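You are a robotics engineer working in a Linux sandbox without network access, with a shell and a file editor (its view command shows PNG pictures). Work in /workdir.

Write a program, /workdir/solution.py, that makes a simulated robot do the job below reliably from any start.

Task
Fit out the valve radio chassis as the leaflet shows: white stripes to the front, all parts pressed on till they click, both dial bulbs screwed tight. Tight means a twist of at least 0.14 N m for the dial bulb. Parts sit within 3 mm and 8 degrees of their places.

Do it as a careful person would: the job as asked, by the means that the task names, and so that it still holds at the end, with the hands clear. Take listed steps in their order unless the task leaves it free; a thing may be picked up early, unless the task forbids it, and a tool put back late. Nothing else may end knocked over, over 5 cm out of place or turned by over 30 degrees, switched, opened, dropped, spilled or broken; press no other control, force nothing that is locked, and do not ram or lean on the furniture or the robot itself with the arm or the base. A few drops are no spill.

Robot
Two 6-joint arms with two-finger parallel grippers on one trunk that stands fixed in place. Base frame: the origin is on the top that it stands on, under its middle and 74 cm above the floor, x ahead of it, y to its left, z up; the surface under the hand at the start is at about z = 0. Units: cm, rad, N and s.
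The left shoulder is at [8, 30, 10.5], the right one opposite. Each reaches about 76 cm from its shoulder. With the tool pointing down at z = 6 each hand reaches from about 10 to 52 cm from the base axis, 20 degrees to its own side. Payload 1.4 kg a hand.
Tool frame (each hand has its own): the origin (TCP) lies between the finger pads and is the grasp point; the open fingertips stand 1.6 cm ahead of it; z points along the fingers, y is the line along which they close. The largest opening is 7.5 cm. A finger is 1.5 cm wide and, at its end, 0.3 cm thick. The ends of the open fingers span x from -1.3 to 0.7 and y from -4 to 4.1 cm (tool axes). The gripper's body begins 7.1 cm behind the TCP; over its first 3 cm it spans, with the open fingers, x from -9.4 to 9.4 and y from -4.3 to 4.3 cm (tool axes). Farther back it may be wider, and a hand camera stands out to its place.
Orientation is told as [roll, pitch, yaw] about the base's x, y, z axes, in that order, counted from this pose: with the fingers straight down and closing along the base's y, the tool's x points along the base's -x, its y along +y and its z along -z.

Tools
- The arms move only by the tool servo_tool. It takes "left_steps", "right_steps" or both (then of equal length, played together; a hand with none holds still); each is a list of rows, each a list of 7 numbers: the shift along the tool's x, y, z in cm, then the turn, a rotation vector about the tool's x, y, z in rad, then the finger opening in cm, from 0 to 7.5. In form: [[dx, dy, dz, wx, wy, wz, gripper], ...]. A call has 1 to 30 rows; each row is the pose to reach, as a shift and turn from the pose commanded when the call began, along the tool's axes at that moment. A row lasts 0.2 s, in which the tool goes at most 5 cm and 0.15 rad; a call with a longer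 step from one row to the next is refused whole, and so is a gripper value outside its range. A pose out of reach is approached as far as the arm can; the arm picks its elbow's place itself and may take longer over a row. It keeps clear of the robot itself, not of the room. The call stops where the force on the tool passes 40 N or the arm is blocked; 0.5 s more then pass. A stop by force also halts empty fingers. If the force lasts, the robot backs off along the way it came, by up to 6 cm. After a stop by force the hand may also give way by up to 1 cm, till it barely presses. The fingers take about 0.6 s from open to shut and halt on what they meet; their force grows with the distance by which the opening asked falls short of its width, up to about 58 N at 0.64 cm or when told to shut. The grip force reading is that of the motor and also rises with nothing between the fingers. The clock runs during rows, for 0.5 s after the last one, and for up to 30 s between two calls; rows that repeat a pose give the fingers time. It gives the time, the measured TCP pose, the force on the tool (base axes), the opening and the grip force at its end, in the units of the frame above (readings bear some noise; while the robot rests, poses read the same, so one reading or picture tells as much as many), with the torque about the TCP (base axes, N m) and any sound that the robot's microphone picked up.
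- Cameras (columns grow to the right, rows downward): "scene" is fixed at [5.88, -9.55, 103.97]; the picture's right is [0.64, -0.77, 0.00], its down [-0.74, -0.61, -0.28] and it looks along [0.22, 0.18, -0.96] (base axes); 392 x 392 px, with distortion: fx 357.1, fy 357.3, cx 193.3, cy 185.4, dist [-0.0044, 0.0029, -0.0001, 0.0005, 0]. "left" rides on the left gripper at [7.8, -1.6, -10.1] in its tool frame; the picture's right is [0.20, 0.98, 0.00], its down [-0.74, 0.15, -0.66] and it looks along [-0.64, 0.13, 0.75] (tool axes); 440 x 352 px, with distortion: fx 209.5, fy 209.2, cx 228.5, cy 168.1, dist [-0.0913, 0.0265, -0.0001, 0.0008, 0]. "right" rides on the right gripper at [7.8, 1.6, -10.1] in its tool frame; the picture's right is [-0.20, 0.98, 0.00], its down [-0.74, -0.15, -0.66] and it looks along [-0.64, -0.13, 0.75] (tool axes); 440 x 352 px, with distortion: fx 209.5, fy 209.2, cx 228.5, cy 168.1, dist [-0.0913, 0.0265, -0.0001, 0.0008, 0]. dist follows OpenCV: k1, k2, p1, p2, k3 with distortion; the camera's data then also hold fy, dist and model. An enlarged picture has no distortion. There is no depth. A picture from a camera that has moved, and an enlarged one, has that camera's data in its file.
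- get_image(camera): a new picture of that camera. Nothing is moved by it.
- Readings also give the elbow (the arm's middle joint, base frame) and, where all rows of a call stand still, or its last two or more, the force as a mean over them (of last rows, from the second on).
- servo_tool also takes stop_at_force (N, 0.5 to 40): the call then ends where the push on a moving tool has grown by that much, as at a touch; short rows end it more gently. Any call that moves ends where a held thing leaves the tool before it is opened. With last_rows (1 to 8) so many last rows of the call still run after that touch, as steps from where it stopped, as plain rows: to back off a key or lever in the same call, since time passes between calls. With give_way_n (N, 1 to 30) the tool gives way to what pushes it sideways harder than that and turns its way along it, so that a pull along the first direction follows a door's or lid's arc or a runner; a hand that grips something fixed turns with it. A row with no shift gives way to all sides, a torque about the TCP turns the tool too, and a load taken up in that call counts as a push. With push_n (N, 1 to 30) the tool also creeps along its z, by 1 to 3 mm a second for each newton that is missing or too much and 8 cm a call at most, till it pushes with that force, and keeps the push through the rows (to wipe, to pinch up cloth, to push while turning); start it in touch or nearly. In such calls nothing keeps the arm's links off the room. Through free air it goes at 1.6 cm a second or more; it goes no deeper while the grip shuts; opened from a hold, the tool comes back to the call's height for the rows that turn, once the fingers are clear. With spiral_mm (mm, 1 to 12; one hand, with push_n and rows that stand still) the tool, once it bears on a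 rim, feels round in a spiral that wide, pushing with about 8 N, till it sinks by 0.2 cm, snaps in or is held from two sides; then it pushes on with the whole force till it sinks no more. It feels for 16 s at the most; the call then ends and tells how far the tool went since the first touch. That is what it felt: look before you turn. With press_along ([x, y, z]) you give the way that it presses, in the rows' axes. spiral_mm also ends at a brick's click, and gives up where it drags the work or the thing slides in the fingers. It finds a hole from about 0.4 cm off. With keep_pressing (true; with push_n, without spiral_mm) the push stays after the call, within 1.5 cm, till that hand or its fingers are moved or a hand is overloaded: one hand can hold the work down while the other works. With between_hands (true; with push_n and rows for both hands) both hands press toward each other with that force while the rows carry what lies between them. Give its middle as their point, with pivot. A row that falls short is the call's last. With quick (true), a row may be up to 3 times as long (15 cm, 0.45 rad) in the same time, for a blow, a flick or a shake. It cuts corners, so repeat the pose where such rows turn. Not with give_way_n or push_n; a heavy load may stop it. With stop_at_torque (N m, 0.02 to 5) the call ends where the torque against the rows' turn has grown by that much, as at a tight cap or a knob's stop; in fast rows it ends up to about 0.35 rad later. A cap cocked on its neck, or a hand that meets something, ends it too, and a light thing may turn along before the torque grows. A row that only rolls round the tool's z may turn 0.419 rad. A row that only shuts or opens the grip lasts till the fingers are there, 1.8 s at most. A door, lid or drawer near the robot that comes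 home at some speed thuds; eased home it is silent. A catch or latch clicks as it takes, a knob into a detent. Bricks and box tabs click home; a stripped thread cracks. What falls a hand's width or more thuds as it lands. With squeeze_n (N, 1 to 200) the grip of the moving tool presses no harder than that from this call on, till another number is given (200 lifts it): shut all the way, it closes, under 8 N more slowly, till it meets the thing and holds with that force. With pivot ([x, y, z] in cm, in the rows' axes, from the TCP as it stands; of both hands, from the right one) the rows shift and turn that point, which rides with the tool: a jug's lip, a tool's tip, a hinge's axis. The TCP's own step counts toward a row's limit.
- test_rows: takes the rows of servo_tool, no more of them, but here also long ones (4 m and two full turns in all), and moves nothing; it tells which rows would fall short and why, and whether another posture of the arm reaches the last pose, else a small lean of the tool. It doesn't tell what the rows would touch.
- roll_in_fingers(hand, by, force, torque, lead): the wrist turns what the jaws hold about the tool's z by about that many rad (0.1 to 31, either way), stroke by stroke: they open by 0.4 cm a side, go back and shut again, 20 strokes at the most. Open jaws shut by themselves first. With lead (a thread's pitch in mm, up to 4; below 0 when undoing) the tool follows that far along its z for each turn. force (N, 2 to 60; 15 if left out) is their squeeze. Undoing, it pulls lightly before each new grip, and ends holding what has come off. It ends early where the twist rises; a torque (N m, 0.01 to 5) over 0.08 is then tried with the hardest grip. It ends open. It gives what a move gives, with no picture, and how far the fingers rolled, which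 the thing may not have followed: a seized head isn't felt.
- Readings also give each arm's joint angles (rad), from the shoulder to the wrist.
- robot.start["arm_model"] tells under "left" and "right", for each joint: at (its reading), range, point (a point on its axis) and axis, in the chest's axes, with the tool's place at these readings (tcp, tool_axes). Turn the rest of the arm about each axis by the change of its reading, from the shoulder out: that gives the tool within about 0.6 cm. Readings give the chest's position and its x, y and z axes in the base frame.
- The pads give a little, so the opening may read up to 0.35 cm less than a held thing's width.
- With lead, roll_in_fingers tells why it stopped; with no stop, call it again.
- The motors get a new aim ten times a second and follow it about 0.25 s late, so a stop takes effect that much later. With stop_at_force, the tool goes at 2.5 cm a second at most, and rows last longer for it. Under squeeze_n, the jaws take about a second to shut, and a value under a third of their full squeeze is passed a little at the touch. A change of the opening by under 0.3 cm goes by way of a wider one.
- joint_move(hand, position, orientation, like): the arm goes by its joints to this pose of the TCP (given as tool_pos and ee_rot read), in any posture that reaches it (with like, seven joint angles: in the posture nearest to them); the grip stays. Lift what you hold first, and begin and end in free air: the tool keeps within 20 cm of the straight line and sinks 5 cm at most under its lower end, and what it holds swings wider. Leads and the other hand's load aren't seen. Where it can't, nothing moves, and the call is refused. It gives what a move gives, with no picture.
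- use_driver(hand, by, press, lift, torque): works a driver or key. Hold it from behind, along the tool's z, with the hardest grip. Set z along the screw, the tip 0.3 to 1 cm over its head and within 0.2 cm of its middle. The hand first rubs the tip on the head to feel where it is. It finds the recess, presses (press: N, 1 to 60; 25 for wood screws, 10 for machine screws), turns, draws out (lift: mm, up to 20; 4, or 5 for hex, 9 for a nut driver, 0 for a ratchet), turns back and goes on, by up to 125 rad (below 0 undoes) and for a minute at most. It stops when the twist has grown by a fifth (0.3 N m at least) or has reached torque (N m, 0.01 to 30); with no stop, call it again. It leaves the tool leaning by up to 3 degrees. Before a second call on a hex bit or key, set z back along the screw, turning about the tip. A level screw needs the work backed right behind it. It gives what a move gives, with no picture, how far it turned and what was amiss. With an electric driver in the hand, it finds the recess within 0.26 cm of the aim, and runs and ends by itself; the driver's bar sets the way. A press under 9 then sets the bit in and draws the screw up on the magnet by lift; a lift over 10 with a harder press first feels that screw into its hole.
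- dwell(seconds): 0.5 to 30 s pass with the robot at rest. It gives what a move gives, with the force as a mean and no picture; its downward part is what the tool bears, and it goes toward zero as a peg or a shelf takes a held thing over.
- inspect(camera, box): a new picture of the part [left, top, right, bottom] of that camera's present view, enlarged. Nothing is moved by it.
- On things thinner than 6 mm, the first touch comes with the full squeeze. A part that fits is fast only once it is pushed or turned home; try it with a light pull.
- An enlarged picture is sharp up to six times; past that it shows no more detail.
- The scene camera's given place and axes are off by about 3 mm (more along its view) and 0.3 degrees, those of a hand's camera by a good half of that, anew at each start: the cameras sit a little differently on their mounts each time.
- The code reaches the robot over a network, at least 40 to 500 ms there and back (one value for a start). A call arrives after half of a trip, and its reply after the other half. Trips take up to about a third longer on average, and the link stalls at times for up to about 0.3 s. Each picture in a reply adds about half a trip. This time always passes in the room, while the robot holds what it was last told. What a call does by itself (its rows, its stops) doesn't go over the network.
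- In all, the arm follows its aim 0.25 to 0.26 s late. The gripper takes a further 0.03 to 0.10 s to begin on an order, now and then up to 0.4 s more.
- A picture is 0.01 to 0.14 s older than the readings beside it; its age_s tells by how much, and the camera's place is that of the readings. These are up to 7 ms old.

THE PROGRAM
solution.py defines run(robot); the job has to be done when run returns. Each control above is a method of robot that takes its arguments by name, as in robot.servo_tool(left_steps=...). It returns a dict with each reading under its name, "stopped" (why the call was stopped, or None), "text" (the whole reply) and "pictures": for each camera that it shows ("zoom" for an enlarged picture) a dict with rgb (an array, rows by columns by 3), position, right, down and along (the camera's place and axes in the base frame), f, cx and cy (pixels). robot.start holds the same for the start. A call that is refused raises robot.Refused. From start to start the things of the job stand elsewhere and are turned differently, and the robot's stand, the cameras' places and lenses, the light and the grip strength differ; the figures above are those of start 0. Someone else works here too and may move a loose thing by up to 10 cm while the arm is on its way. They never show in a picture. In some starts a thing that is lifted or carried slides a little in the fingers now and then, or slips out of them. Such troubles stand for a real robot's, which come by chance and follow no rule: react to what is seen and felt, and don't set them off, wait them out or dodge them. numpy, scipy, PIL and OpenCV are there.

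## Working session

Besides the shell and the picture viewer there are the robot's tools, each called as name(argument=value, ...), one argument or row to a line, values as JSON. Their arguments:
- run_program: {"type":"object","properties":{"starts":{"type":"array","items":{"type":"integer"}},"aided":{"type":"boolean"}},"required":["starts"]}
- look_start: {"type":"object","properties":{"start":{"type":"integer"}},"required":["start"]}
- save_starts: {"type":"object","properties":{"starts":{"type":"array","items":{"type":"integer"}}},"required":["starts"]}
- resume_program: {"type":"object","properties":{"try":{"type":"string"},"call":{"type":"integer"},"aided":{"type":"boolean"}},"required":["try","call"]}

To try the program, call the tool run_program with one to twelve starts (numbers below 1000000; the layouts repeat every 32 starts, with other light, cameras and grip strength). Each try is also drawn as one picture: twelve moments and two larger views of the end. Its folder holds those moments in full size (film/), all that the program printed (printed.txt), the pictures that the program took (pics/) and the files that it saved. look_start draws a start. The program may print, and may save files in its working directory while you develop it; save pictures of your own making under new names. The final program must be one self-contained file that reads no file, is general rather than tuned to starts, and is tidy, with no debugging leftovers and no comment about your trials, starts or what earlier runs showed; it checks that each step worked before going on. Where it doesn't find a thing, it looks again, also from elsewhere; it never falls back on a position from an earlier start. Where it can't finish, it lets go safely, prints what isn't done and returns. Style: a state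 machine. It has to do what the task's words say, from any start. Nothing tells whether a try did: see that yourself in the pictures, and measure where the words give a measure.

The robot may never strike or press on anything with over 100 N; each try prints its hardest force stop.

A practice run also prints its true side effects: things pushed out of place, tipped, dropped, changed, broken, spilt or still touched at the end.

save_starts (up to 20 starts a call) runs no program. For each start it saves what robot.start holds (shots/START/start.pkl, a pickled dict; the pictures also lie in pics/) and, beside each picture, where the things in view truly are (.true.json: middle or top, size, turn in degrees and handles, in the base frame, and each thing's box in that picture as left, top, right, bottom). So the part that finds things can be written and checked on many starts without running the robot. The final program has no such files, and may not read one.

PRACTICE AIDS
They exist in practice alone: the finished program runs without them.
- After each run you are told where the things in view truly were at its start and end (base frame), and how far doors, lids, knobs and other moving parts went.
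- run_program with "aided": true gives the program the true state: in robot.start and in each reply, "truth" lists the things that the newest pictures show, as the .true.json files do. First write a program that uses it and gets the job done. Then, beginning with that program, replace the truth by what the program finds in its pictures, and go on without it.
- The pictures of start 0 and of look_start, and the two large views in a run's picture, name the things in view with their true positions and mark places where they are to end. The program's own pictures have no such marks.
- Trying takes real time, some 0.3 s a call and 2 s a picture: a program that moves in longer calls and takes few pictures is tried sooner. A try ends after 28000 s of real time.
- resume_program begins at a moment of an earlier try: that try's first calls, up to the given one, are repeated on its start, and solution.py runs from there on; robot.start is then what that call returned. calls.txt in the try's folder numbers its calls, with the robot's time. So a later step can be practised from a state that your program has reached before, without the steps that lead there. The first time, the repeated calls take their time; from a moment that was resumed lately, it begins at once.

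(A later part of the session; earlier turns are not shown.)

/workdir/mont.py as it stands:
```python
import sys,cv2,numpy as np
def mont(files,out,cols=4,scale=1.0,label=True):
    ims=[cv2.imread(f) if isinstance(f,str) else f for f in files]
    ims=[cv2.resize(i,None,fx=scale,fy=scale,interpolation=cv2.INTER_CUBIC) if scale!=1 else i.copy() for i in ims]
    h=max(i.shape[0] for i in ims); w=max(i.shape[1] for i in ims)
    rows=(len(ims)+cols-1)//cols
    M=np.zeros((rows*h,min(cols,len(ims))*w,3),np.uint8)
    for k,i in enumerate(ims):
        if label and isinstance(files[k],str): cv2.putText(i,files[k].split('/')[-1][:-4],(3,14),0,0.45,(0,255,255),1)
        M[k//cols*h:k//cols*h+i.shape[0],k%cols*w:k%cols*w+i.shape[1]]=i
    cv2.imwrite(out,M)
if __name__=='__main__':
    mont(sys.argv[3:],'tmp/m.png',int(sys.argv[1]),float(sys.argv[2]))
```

View /workdir/tmp/m.png

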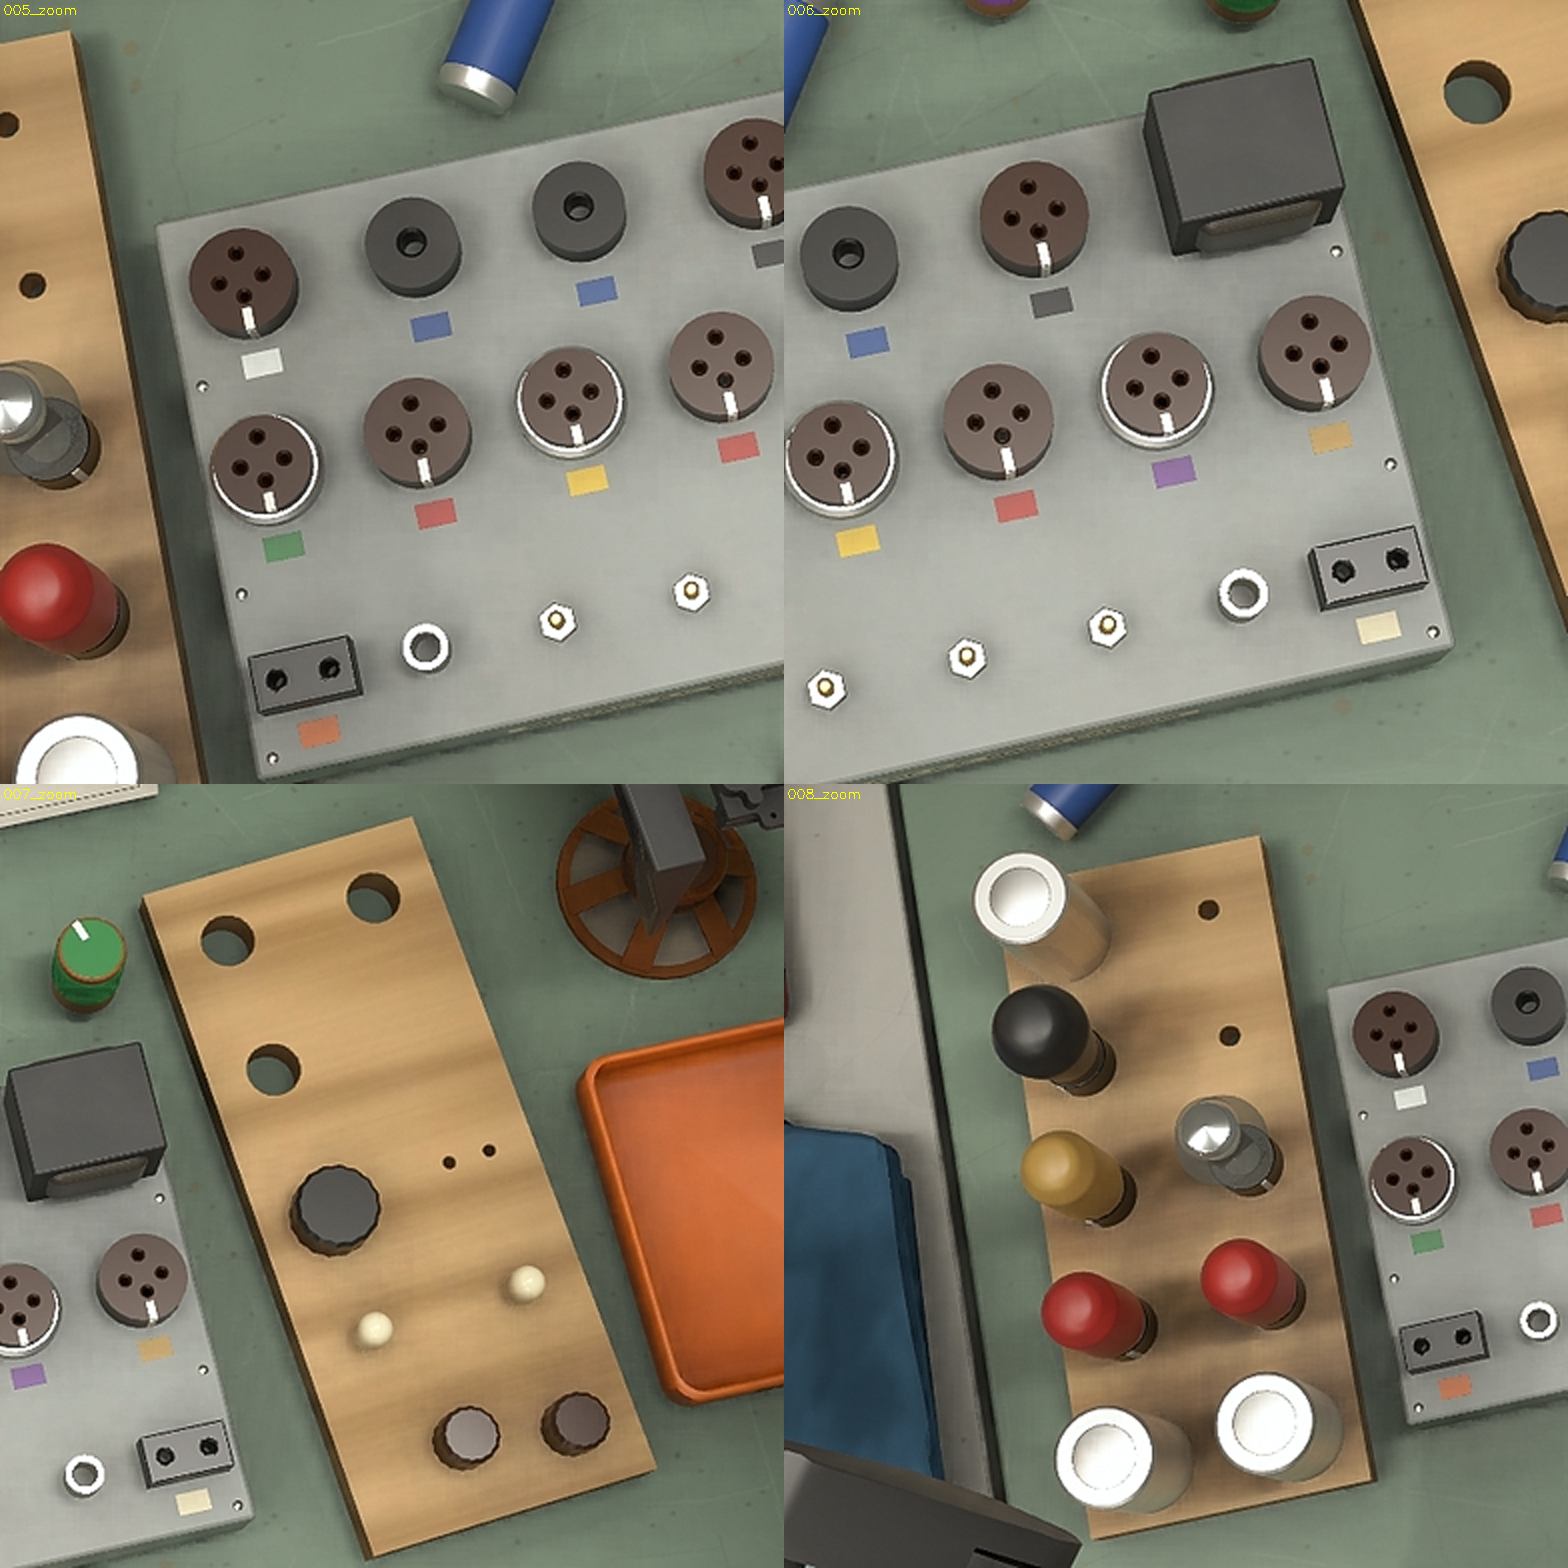

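```bash
cd /workdir; python3 - <<'EOF'
import json,glob,os,pickle,collections
import numpy as np
byname=collections.defaultdict(list)
for s in sorted(os.listdir('shots'),key=int):
    th={}
    for f in glob.glob(f'shots/{s}/pics/*.true.json'):
        for t in json.load(open(f))['things']:
            th[(t['name'],tuple(t.get('centre',t.get('top'))))]=t
    ch=[t for t in th.values() if 'chassis' in t['name']][0]
    out=[]
    for t in th.values():
        if 'coil' in t['name'] or 'capac' in t['name'] or 'knob' in t['name']:
            c=t['centre']
            out.append(f"{t['name'][:2]}({c[0]:.0f},{c[1]:.0f},{c[2]:.1f}|{t['yaw']:.0f},{t['tilt']})")
        byname[t['name']].append(t)
    print(s,ch['centre'][:2],' '.join(out))
for n in byname:
    if 'valve' in n or 'can' in n or 'bulb' in n: print(n,sorted(int(t['yaw']) for t in byname[n])[::3], {t['tilt'] for t in byname[n]})
EOF
```

```text
0 [30.0, 12.0] gr(13,-0,3.1|108,0) ye(64,-18,3.1|-135,0) pu(46,10,3.1|-21,0) bl(51,26,1.5|169,90) bl(44,22,1.5|146,90) br(24,-12,3.0|-74,0) br(20,-19,3.0|106,0)
1 [30.4, 21.9] gr(48,-6,3.1|-102,0) ye(47,12,3.1|55,0) pu(48,20,3.1|148,0) bl(5,47,1.5|-72,90) bl(55,50,1.5|169,90) br(27,-2,3.0|-174,0) br(15,-2,3.0|166,0)
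2 [30.0, 42.0] gr(46,36,3.1|14,0) ye(44,27,3.1|-66,0) pu(41,20,3.6|-80,0) bl(8,63,1.5|-36,90) bl(46,57,1.5|100,90)
3 [28.5, 12.2] gr(48,-10,3.6|-65,0) ye(14,-3,3.1|95,0) pu(58,-16,3.1|-90,0) bl(46,11,1.5|155,90) bl(58,40,1.5|-175,90)
4 [25.0, 7.0] gr(41,8,3.1|-164,0) ye(50,-20,3.1|-67,0) pu(43,-2,3.1|20,0) bl(1,13,1.5|146,90) bl(52,36,1.5|-105,90)
5 [30.0, 12.0] gr(45,-3,3.1|108,0) ye(61,-17,3.1|55,0) pu(47,6,3.1|80,0) bl(55,38,1.5|-141,90) bl(47,14,1.5|-123,90)
6 [25.0, 32.0] gr(40,30,3.1|-44,0) ye(42,22,3.1|58,0) pu(2,17,3.1|148,0) bl(41,38,1.5|43,90) bl(42,47,1.5|2,90) br(18,8,3.0|-134,0) br(29,2,3.0|10,0)
7 [30.0, 12.0] gr(51,-5,1.5|4,90) ye(48,-22,3.1|-132,0) pu(55,-17,3.1|-169,0) bl(49,10,1.5|-113,90) bl(47,17,1.5|159,90) br(21,-8,3.0|-114,0) br(22,-16,3.0|-39,0)
8 [28.8, 16.6] gr(56,-9,3.1|-21,0) ye(47,10,3.1|-35,0) pu(47,4,3.1|-139,0) bl(47,19,1.5|172,90) bl(56,44,1.5|-36,90)
9 [30.0, 12.0] gr(49,10,3.1|-148,0) ye(48,-1,3.1|-173,0) pu(60,-15,3.1|-86,0) bl(5,15,1.5|112,90) bl(48,20,1.5|120,90)
10 [30.9, 32.4] gr(59,6,3.1|-54,0) ye(48,34,3.1|83,0) pu(13,14,3.1|-136,0) bl(10,50,1.5|66,90) bl(48,45,1.5|-160,90) br(36,7,3.0|-56,0)
12 [30.0, 17.0] gr(58,-11,3.1|41,0) ye(44,20,3.1|-101,0) pu(49,12,3.1|104,0) bl(44,33,1.9|44,97) bl(47,26,1.5|99,90)
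13 [30.2, 12.0] gr(46,-3,3.1|-61,0) ye(47,5,3.1|-75,0) pu(66,-16,3.1|-154,0) bl(8,14,1.5|112,90) bl(49,16,1.5|-96,90)
14 [27.2, 41.7] gr(46,34,3.1|168,0) ye(52,6,3.1|80,0) pu(59,14,3.1|161,0) bl(8,48,1.5|30,90) bl(57,70,1.5|46,90) br(21,18,3.0|83,0) br(34,12,3.0|-161,0)
15 [23.3, 17.4] gr(5,-8,3.1|-126,0) ye(38,3,3.1|120,0) pu(41,17,3.1|-138,0) bl(6,48,1.5|-94,90) bl(42,28,1.5|124,90)
16 [25.4, 12.4] gr(46,-0,3.1|42,0) ye(13,-13,3.1|116,0) pu(48,14,3.1|-77,0) bl(47,25,1.5|91,90) bl(59,39,1.5|65,90)
17 [25.7, 21.6] gr(40,-12,3.1|-81,0) ye(47,8,3.1|-173,0) pu(46,19,3.1|3,0) bl(43,31,1.5|-4,90) bl(55,50,1.5|-22,90)
18 [24.2, 36.5] gr(45,34,3.1|-48,0) ye(53,7,3.1|-69,0) pu(41,27,3.1|9,0) bl(7,58,1.5|-1,90) bl(42,45,1.5|138,90) br(18,10,3.0|-101,0) br(33,12,3.0|140,0)
19 [30.6, 12.5] gr(8,-4,3.1|-15,0) ye(57,-13,3.1|156,0) pu(50,-2,3.1|3,0) bl(49,7,1.5|-76,90) bl(48,18,1.5|-166,90) br(22,-10,3.0|-90,0)
20 [29.5, 21.0] gr(60,-4,3.1|-163,0) ye(46,21,3.1|162,0) pu(42,-2,3.6|-83,0) bl(48,31,1.5|-94,90) bl(49,50,1.5|-146,90)
21 [31.3, 12.5] gr(46,-1,3.1|-150,0) ye(54,-24,3.1|128,0) pu(60,-18,3.1|125,0) bl(15,22,1.5|171,90) bl(48,19,1.5|-147,90) br(20,-10,3.0|-92,0)
22 [25.0, 12.0] gr(58,-22,3.1|-157,0) ye(44,-0,1.5|176,90) pu(54,-16,3.1|140,0) bl(41,23,1.5|-174,90) bl(58,41,1.5|-27,90)
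23 [27.8, 12.5] gr(42,-22,3.1|121,0) ye(44,2,3.1|152,0) pu(50,2,3.1|-126,0) bl(10,13,1.5|176,90) bl(48,17,1.5|-169,90) br(34,-11,3.0|-106,0) br(24,-17,3.0|124,0) bl(41,-16,3.0|165,0)
24 [29.7, 12.6] gr(45,7,3.1|1,0) ye(49,-22,3.1|-117,0) pu(41,-23,3.1|172,0) bl(51,27,1.5|-31,90) bl(48,21,1.5|49,90)
26 [30.0, 32.0] gr(48,10,3.6|-65,0) ye(41,10,3.6|173,3) pu(47,25,3.1|-58,0) bl(47,44,1.5|-73,90) bl(8,45,1.5|-94,90) br(22,10,3.0|-90,0)
27 [26.3, 12.1] gr(56,-24,3.1|-75,0) ye(44,-23,3.1|-2,0) pu(43,13,3.1|141,0) bl(43,22,1.5|-124,90) bl(43,3,1.5|147,90)
28 [25.0, 12.0] gr(55,-15,3.1|60,0) ye(38,-22,3.1|163,0) pu(40,16,3.1|138,0) bl(42,28,1.5|99,90) bl(40,22,1.5|-28,90) br(17,-9,3.0|-90,0)
29 [30.0, 12.0] gr(50,10,3.1|-97,0) ye(57,-15,3.1|100,0) pu(10,-5,3.1|-79,0) bl(13,18,1.5|165,90) bl(47,24,1.5|111,90)
30 [30.0, 12.0] gr(59,-14,3.1|32,0) pu(49,-5,1.5|174,90) bl(44,22,1.5|-177,90) bl(51,6,1.5|-154,90) br(33,-19,3.0|44,0)
31 [29.7, 21.7] gr(45,15,3.1|-10,0) ye(48,9,3.1|169,0) pu(41,-0,3.6|-80,0) bl(55,51,1.5|-179,90) bl(47,24,1.5|-87,90)
valve radio chassis [-94, -92, -91, -90, -90, -90, -90, -90, -90, -88] {0}
red valve [-119, -117, -116, -115, -115, -115, -115, -115, -115, -113, -74, -72, -71, -70, -70, -70, -70, -70, -69] {0}
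gold valve [-109, -107, -106, -105, -105, -105, -105, -105, -105, -103] {0}
clear glass valve [-64, -62, -61, -60, -60, -60, -60, -60, -59, -58] {0}
black valve [-124, -122, -121, -120, -120, -120, -120, -120, -120, -118] {0}
screening can [-94, -93, -93, -92, -91, -91, -91, -90, -90, -90, -90, -90, -90, -90, -90, -90, -90, -90, -90, -90, -90, -90, -90, -90, -89, -89, -88, -88, -11] {0}
dial bulb [-93, -92, -91, -90, -90, -90, -90, -90, -90, -90, -90, -90, -90, -90, -89, -85] {0}
```

look_start(
  start=22,
)

```text
clock: 0.0
left_tool_pos: [21.43, 51.32, 13.15]
left_ee_rot: [0.014, -0.002, 0.005]
left_force: [0.0, 0.3, -0.2]
left_torque: [0.01, -0.04, 0.01]
left_gripper_width: 7.47
left_gripper_force: 0.0
left_joint angles: [-0.817, 0.061, 0.0, 1.735, 1.333, 1.58, -0.812]
left_elbow: [8.81, 32.58, 36.77]
right_tool_pos: [39.83, -29.57, 11.92]
right_ee_rot: [0.007, 0.026, -0.002]
right_force: [0.2, -1.3, -0.6]
right_torque: [0.02, 0.01, -0.03]
right_gripper_width: 7.49
right_gripper_force: 0.1
right_joint angles: [0.009, 0.459, 0.0, 1.286, 1.424, 1.564, 0.01]
right_elbow: [19.58, -29.96, 34.47]
chest position: [0.01, -0.0, 10.52]
chest axes: [[1.0, 0.0, 0.0], [0.0, 1.0, 0.0], [0.0, 0.0, 1.0]]
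pictures: runs/004_start22/pics/000_scene.png, runs/004_start22/pics/000_right.png, runs/004_start22/pics/000_left.png
```

```bash
cd /workdir; cat > solution.py <<'EOF'
import json, pickle, os, time
def run(robot):
    print(os.getcwd(), os.listdir('.'), os.cpu_count())
    try: print(os.listdir('/workdir'))
    except Exception as e: print(e)
    for box in ([20,80,200,260],[10,140,140,270],[0,230,130,360],[120,230,250,360],[230,160,392,350]):
        r=robot.inspect(camera='scene',box=box)
    for box in ([150,100,330,280],[220,140,240,160]):
        r=robot.inspect(camera='left',box=box)
        print(r['text']); print({k:(v if k!='rgb' else v.shape) for k,v in r['pictures']['zoom'].items()})
    t=time.time()
    r=robot.servo_tool(left_steps=[[0,0,0,0,0,0,0]]*8)
    print(time.time()-t,r['text'],r.keys(),list(r['pictures']))
    t=time.time()
    r=robot.inspect(camera='scene',box=[20,80,200,260])
    print(time.time()-t)
    t=time.time()
    r=robot.get_image(camera='left')
    print(time.time()-t,r['text'],r.keys(),list(r['pictures']))
    t=time.time()
    r=robot.dwell(seconds=10)
    print(time.time()-t,r['text'],r.keys(),list(r['pictures']))
    t=time.time()
    r=robot.test_rows(left_steps=[[0,0,-3,0,0,0,0],[0,0,-10,0,0,0,0]])
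    print(time.time()-t,r['text'],r.keys())
    open('hello.txt','w').write('x')
EOF
```

```text
(no output)
```

run_program(
  starts=[30],
)

```text
start 30: the program ran to its end; ended at 16 s after 12 calls; force stops 0; side effects: none; picture: runs/005_start30/film.png
truly, at the start (base frame, cm): valve radio chassis middle [30.0, 12.0, 4.4], turned -90.0 degrees; red valve middle [26.5, 40.8, 5.8], turned -68.0 degrees; red valve middle [26.8, 33.8, 5.8], turned -113.0 degrees; gold valve middle [32.9, 41.1, 5.8], turned -103.0 degrees; clear glass valve middle [33.2, 34.1, 6.2], turned -58.0 degrees; black valve middle [39.3, 41.3, 6.0], turned -118.0 degrees; green coil middle [58.7, -14.2, 3.1], turned 32.0 degrees; purple coil middle [49.3, -4.6, 1.5], turned 174.0 degrees; screening can middle [45.7, 41.6, 5.6], turned -88.0 degrees; screening can middle [20.1, 40.6, 5.6], turned -88.0 degrees; screening can middle [20.4, 33.6, 5.6], turned -88.0 degrees; blue capacitor middle [44.1, 22.3, 1.5], turned -177.0 degrees; blue capacitor middle [50.9, 5.9, 1.5], turned -154.0 degrees; dial bulb middle [28.5, -11.0, 2.7], turned -89.0 degrees; dial bulb middle [28.6, -18.0, 2.7], turned -89.0 degrees; brown fluted knob middle [32.9, -19.3, 3.0], turned 44.0 degrees
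truly, at the end (base frame, cm): valve radio chassis middle [30.0, 12.0, 4.4], turned -90.0 degrees; red valve middle [26.5, 40.8, 5.8], turned -68.0 degrees; red valve middle [26.8, 33.8, 5.8], turned -113.0 degrees; gold valve middle [32.9, 41.1, 5.8], turned -103.0 degrees; clear glass valve middle [33.2, 34.1, 6.2], turned -58.0 degrees; black valve middle [39.3, 41.3, 6.0], turned -118.0 degrees; green coil middle [58.7, -14.2, 3.1], turned 32.0 degrees; purple coil middle [49.3, -4.6, 1.5], turned 174.0 degrees; screening can middle [45.7, 41.6, 5.6], turned -88.0 degrees; screening can middle [20.1, 40.6, 5.6], turned -88.0 degrees; screening can middle [20.4, 33.6, 5.6], turned -88.0 degrees; blue capacitor middle [44.1, 22.3, 1.5], turned -177.0 degrees; blue capacitor middle [50.9, 5.9, 1.5], turned -154.0 degrees; dial bulb middle [28.5, -11.0, 2.7], turned -89.0 degrees; dial bulb middle [28.6, -18.0, 2.7], turned -89.0 degrees; brown fluted knob middle [32.9, -19.3, 3.0], turned 44.0 degrees
rce: [0.8, -0.6, 0.1]
right_mean force: [-0.01, 0.02, 0.08]
right_torque: [-0.01, 0.0, 0.0]
right_gripper_width: 7.51
right_gripper_force: 0.1
right_joint angles: [0.009, 0.459, 0.0, 1.288, 1.424, 1.562, 0.01]
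right_elbow: [19.59, -29.77, 34.08]
left joints allow a turn about the tool's z of: [2.094, -2.094]
chest position: [0.01, 0.0, 10.5]
chest axes: [[1.0, 0.0, 0.0], [0.0, 1.0, 0.0], [0.0, 0.0, 1.0]] dict_keys(['stopped', 'text', 'clock', 'left_tool_pos', 'left_ee_rot', 'left_force', 'left_mean force', 'left_torque', 'left_gripper_width', 'left_gripper_force', 'left_joint angles', 'left_elbow', 'right_tool_pos', 'right_ee_rot', 'right_force', 'right_mean force', 'right_torque', 'right_gripper_width', 'right_gripper_force', 'right_joint angles', 'right_elbow', "left joints allow a turn about the tool's z of", 'chest position', 'chest axes', 'pictures']) []
1.1071090698242188
0.9645779132843018 taken dict_keys(['stopped', 'text', 'taken', 'pictures']) ['left']
5.309144973754883 clock: 15.6
left_tool_pos: [39.84, 29.45, 11.29]
left_ee_rot: [-0.011, 0.009, 0.002]
left_force: [0.3, -0.1, 0.1]
left_mean force: [-0.01, -0.06, 0.08]
left_torque: [-0.02, -0.01, 0.04]
left_gripper_width: 0.0
left_gripper_force: 43.9
left_joint angles: [0.01, 0.44, 0.0, 1.335, 1.375, 1.56, 0.012]
left_elbow: [19.4, 30.0, 34.4]
right_tool_pos: [39.75, -29.54, 11.92]
right_ee_rot: [0.007, 0.03, -0.002]
right_force: [0.1, -0.5, 1.3]
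right_mean force: [0.1, 0.01, -0.03]
right_torque: [-0.01, -0.03, 0.01]
right_gripper_width: 7.51
right_gripper_force: 0.1
right_joint angles: [0.009, 0.459, 0.0, 1.288, 1.424, 1.562, 0.01]
right_elbow: [19.59, -29.77, 34.08]
chest position: [0.01, 0.0, 10.5]
chest axes: [[1.0, 0.0, 0.0], [0.0, 1.0, 0.0], [0.0, 0.0, 1.0]] dict_keys(['stopped', 'text', 'clock', 'left_tool_pos', 'left_ee_rot', 'left_force', 'left_mean force', 'left_torque', 'left_gripper_width', 'left_gripper_force', 'left_joint angles', 'left_elbow', 'right_tool_pos', 'right_ee_rot', 'right_force', 'right_mean force', 'right_torque', 'right_gripper_width', 'right_gripper_force', 'right_joint angles', 'right_elbow', 'chest position', 'chest axes', 'pictures']) []
0.8090283870697021 left hand would fall short: row 2 (row 2: joint 4 at its end (1 is at the shoulder); short by 6.4 cm and 0.0 rad; no clear posture reaches the last pose from here; it does with the tool turned by [0.0, -0.262, 0.0] rad about the base axes) dict_keys(['stopped', 'text', 'left hand would fall short', 'pictures'])
```

```bash
cd /workdir; head -c 1500 runs/005_start30/printed.txt; ls runs/005_start30 runs/005_start30/pics; python3 mont.py 3 1.6 $(ls runs/005_start30/pics/*zoom*.png) runs/005_start30/pics/*9_left.png
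```

```text
/workdir/runs/005_start30 ['.link', 'solution.py', 'printed.txt', 'pics'] 2
['shots', 'solution.py', 'tmp', 'sheet.py', 'mont.py', 'pics', 'start0', 'runs']
1.87 times; it has an f, cx and cy of its own
{'position': array([32.19, 27.91, 21.38]), 'right': array([-0.2038,  0.979 , -0.008 ]), 'down': array([0.7443, 0.1602, 0.6483]), 'along': array([ 0.636 ,  0.1261, -0.7614]), 'f': 392.3, 'cx': 197.1, 'cy': 131.3, 'age_s': 0.018, 'rgb': (351, 440, 3)}
13.89 times; it has an f, cx and cy of its own
{'position': array([32.19, 27.91, 21.38]), 'right': array([-0.2038,  0.979 , -0.008 ]), 'down': array([0.7443, 0.1602, 0.6483]), 'along': array([ 0.636 ,  0.1261, -0.7614]), 'f': 2911.0, 'cx': 198.9, 'cy': 427.1, 'age_s': 0.034, 'rgb': (351, 440, 3)}
1.4605600833892822 clock: 4.4
left_tool_pos: [39.84, 29.44, 11.29]
left_ee_rot: [-0.011, 0.009, 0.002]
left_force: [0.7, 0.8, 0.2]
left_mean force: [0.03, -0.01, 0.09]
left_torque: [0.03, 0.0, 0.03]
left_gripper_width: 0.0
left_gripper_force: 44.0
left_joint angles: [0.01, 0.44, 0.0, 1.335, 1.375, 1.56, 0.012]
left_elbow: [19.4, 30.0, 34.4]
right_tool_pos: [39.75, -29.54, 11.91]
right_ee_rot: [0.007, 0.03, -0.002]
right_force: [0.8, -0.6, 0.1]
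right_mean force: [-0.01, 0.02, 0.08]
right_torque: [-0.01, 0.0, 0.0]
right_gripper_width: 7.51
right_gripper_force: 0.1
right_joint angles: [0.009, 0.459, 0.0, 1.288, 1.424, 1.562, 0.01]
right_elbow: [19.59, -29.77, 34.08]
left joints allow a turn about the tool's z of: [2.094, -2.094]
chest positioruns/005_start30:
calls.txt
film
film.png
hello.txt
pics
printed.txt
solution.py

runs/005_start30/pics:
000_left.json
000_left.png
000_right.json
000_right.png
000_scene.json
000_scene.png
001_zoom.json
001_zoom.png
002_zoom.json
002_zoom.png
003_zoom.json
003_zoom.png
004_zoom.json
004_zoom.png
005_zoom.json
005_zoom.png
006_zoom.json
006_zoom.png
007_zoom.json
007_zoom.png
009_zoom.json
009_zoom.png
010_left.json
010_left.png[ WARN:0@0.086] global loadsave.cpp:275 findDecoder imread_('runs/005_start30/pics/*9_left.png'): can't open/read file: check file path/integrity
Traceback (most recent call last):
  File "/workdir/mont.py", line 13, in <module>
    mont(sys.argv[3:],'tmp/m.png',int(sys.argv[1]),float(sys.argv[2]))
    ~~~~^^^^^^^^^^^^^^^^^^^^^^^^^^^^^^^^^^^^^^^^^^^^^^^^^^^^^^^^^^^^^^
  File "/workdir/mont.py", line 4, in mont
    ims=[cv2.resize(i,None,fx=scale,fy=scale,interpolation=cv2.INTER_CUBIC) if scale!=1 else i.copy() for i in ims]
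         ~~~~~~~~~~^^^^^^^^^^^^^^^^^^^^^^^^^^^^^^^^^^^^^^^^^^^^^^^^^^^^^^^^
cv2.error: OpenCV(4.12.0) /io/opencv/modules/imgproc/src/resize.cpp:4208: error: (-215:Assertion failed) !ssize.empty() in function 'resize'
```

View /workdir/tmp/m.png

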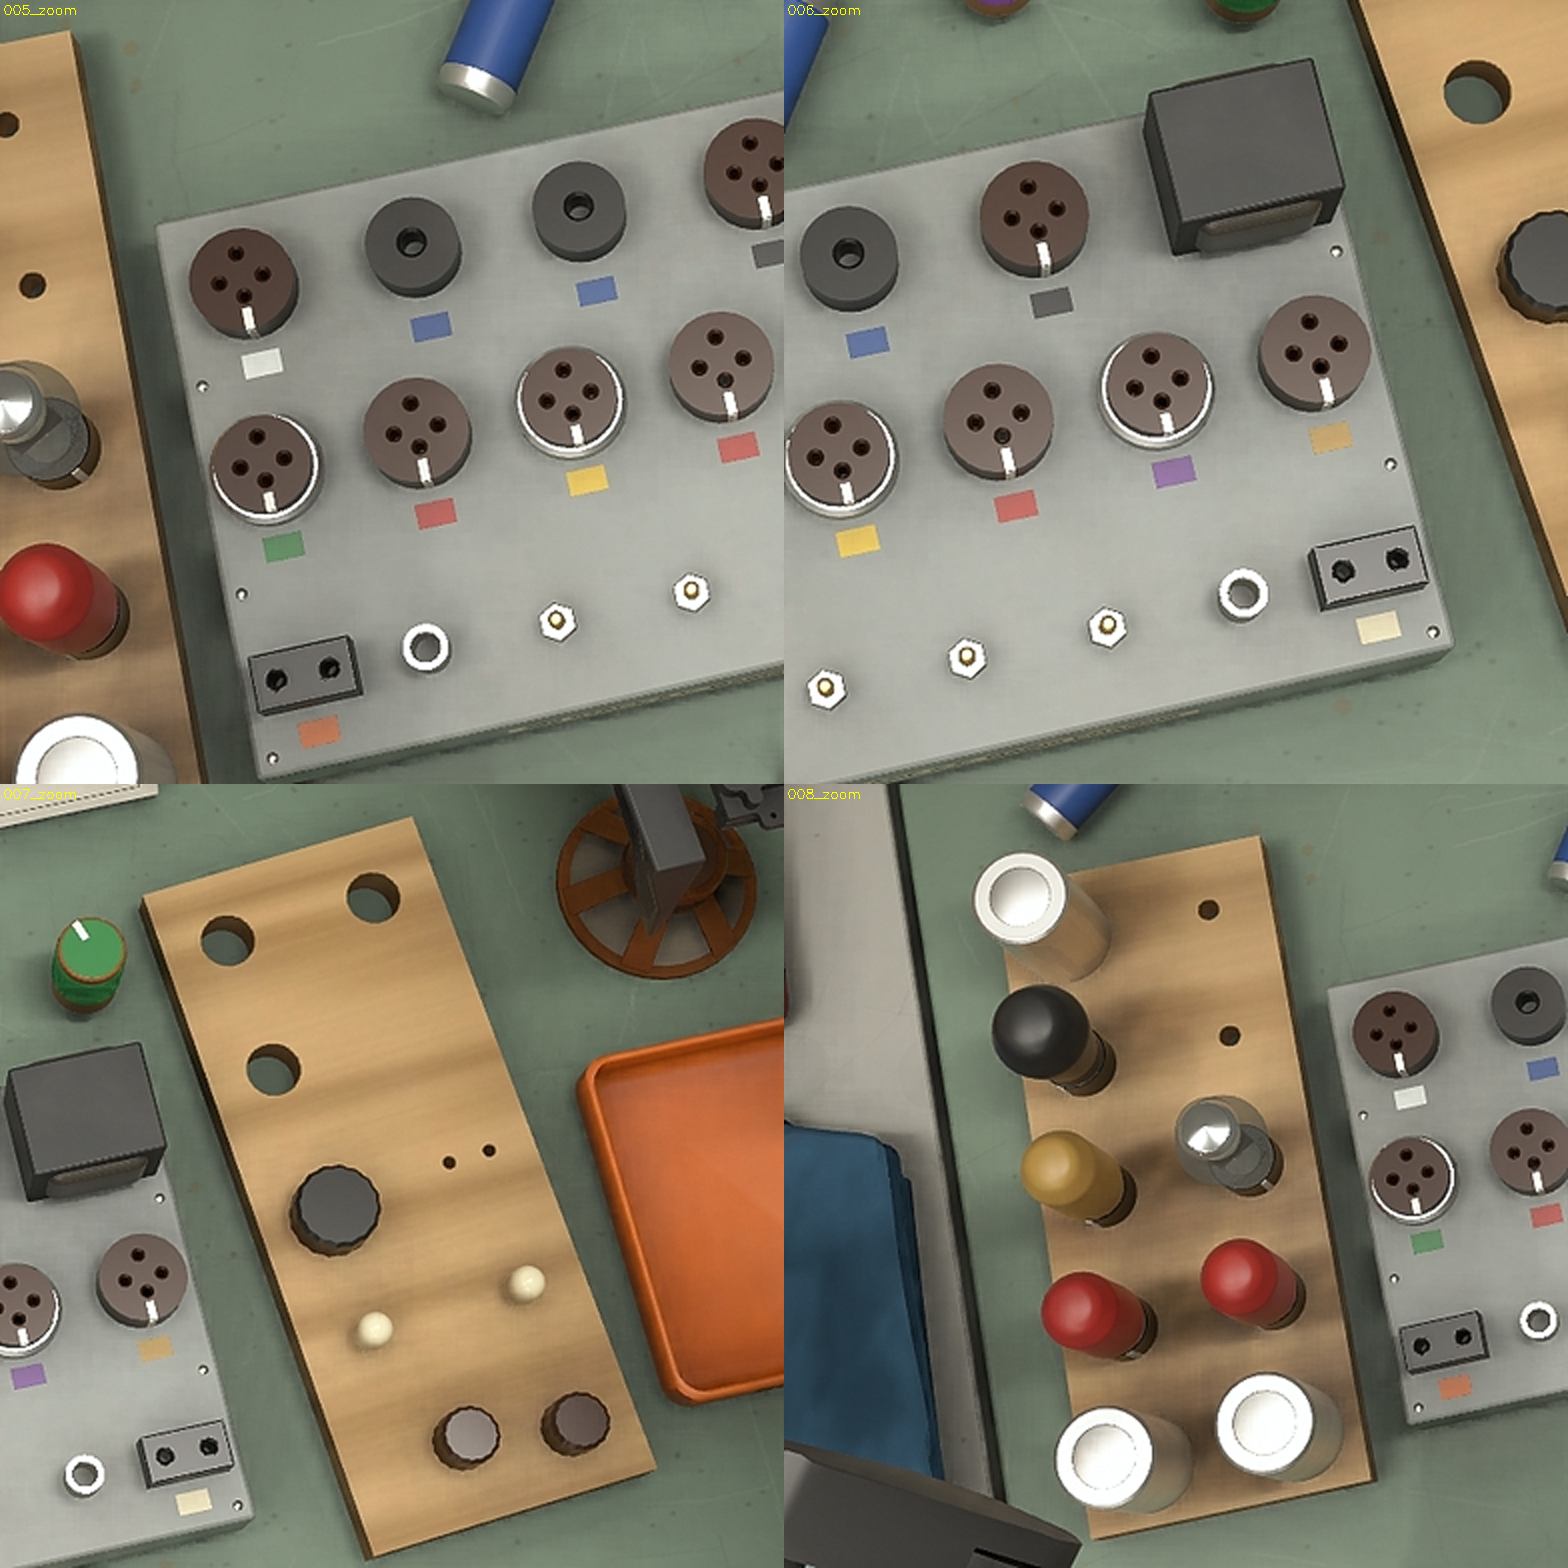

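```bash
cd /workdir; python3 mont.py 3 1.4 $(ls runs/005_start30/pics/*zoom*.png) runs/005_start30/pics/010_left.png
```

```text
(no output)
```

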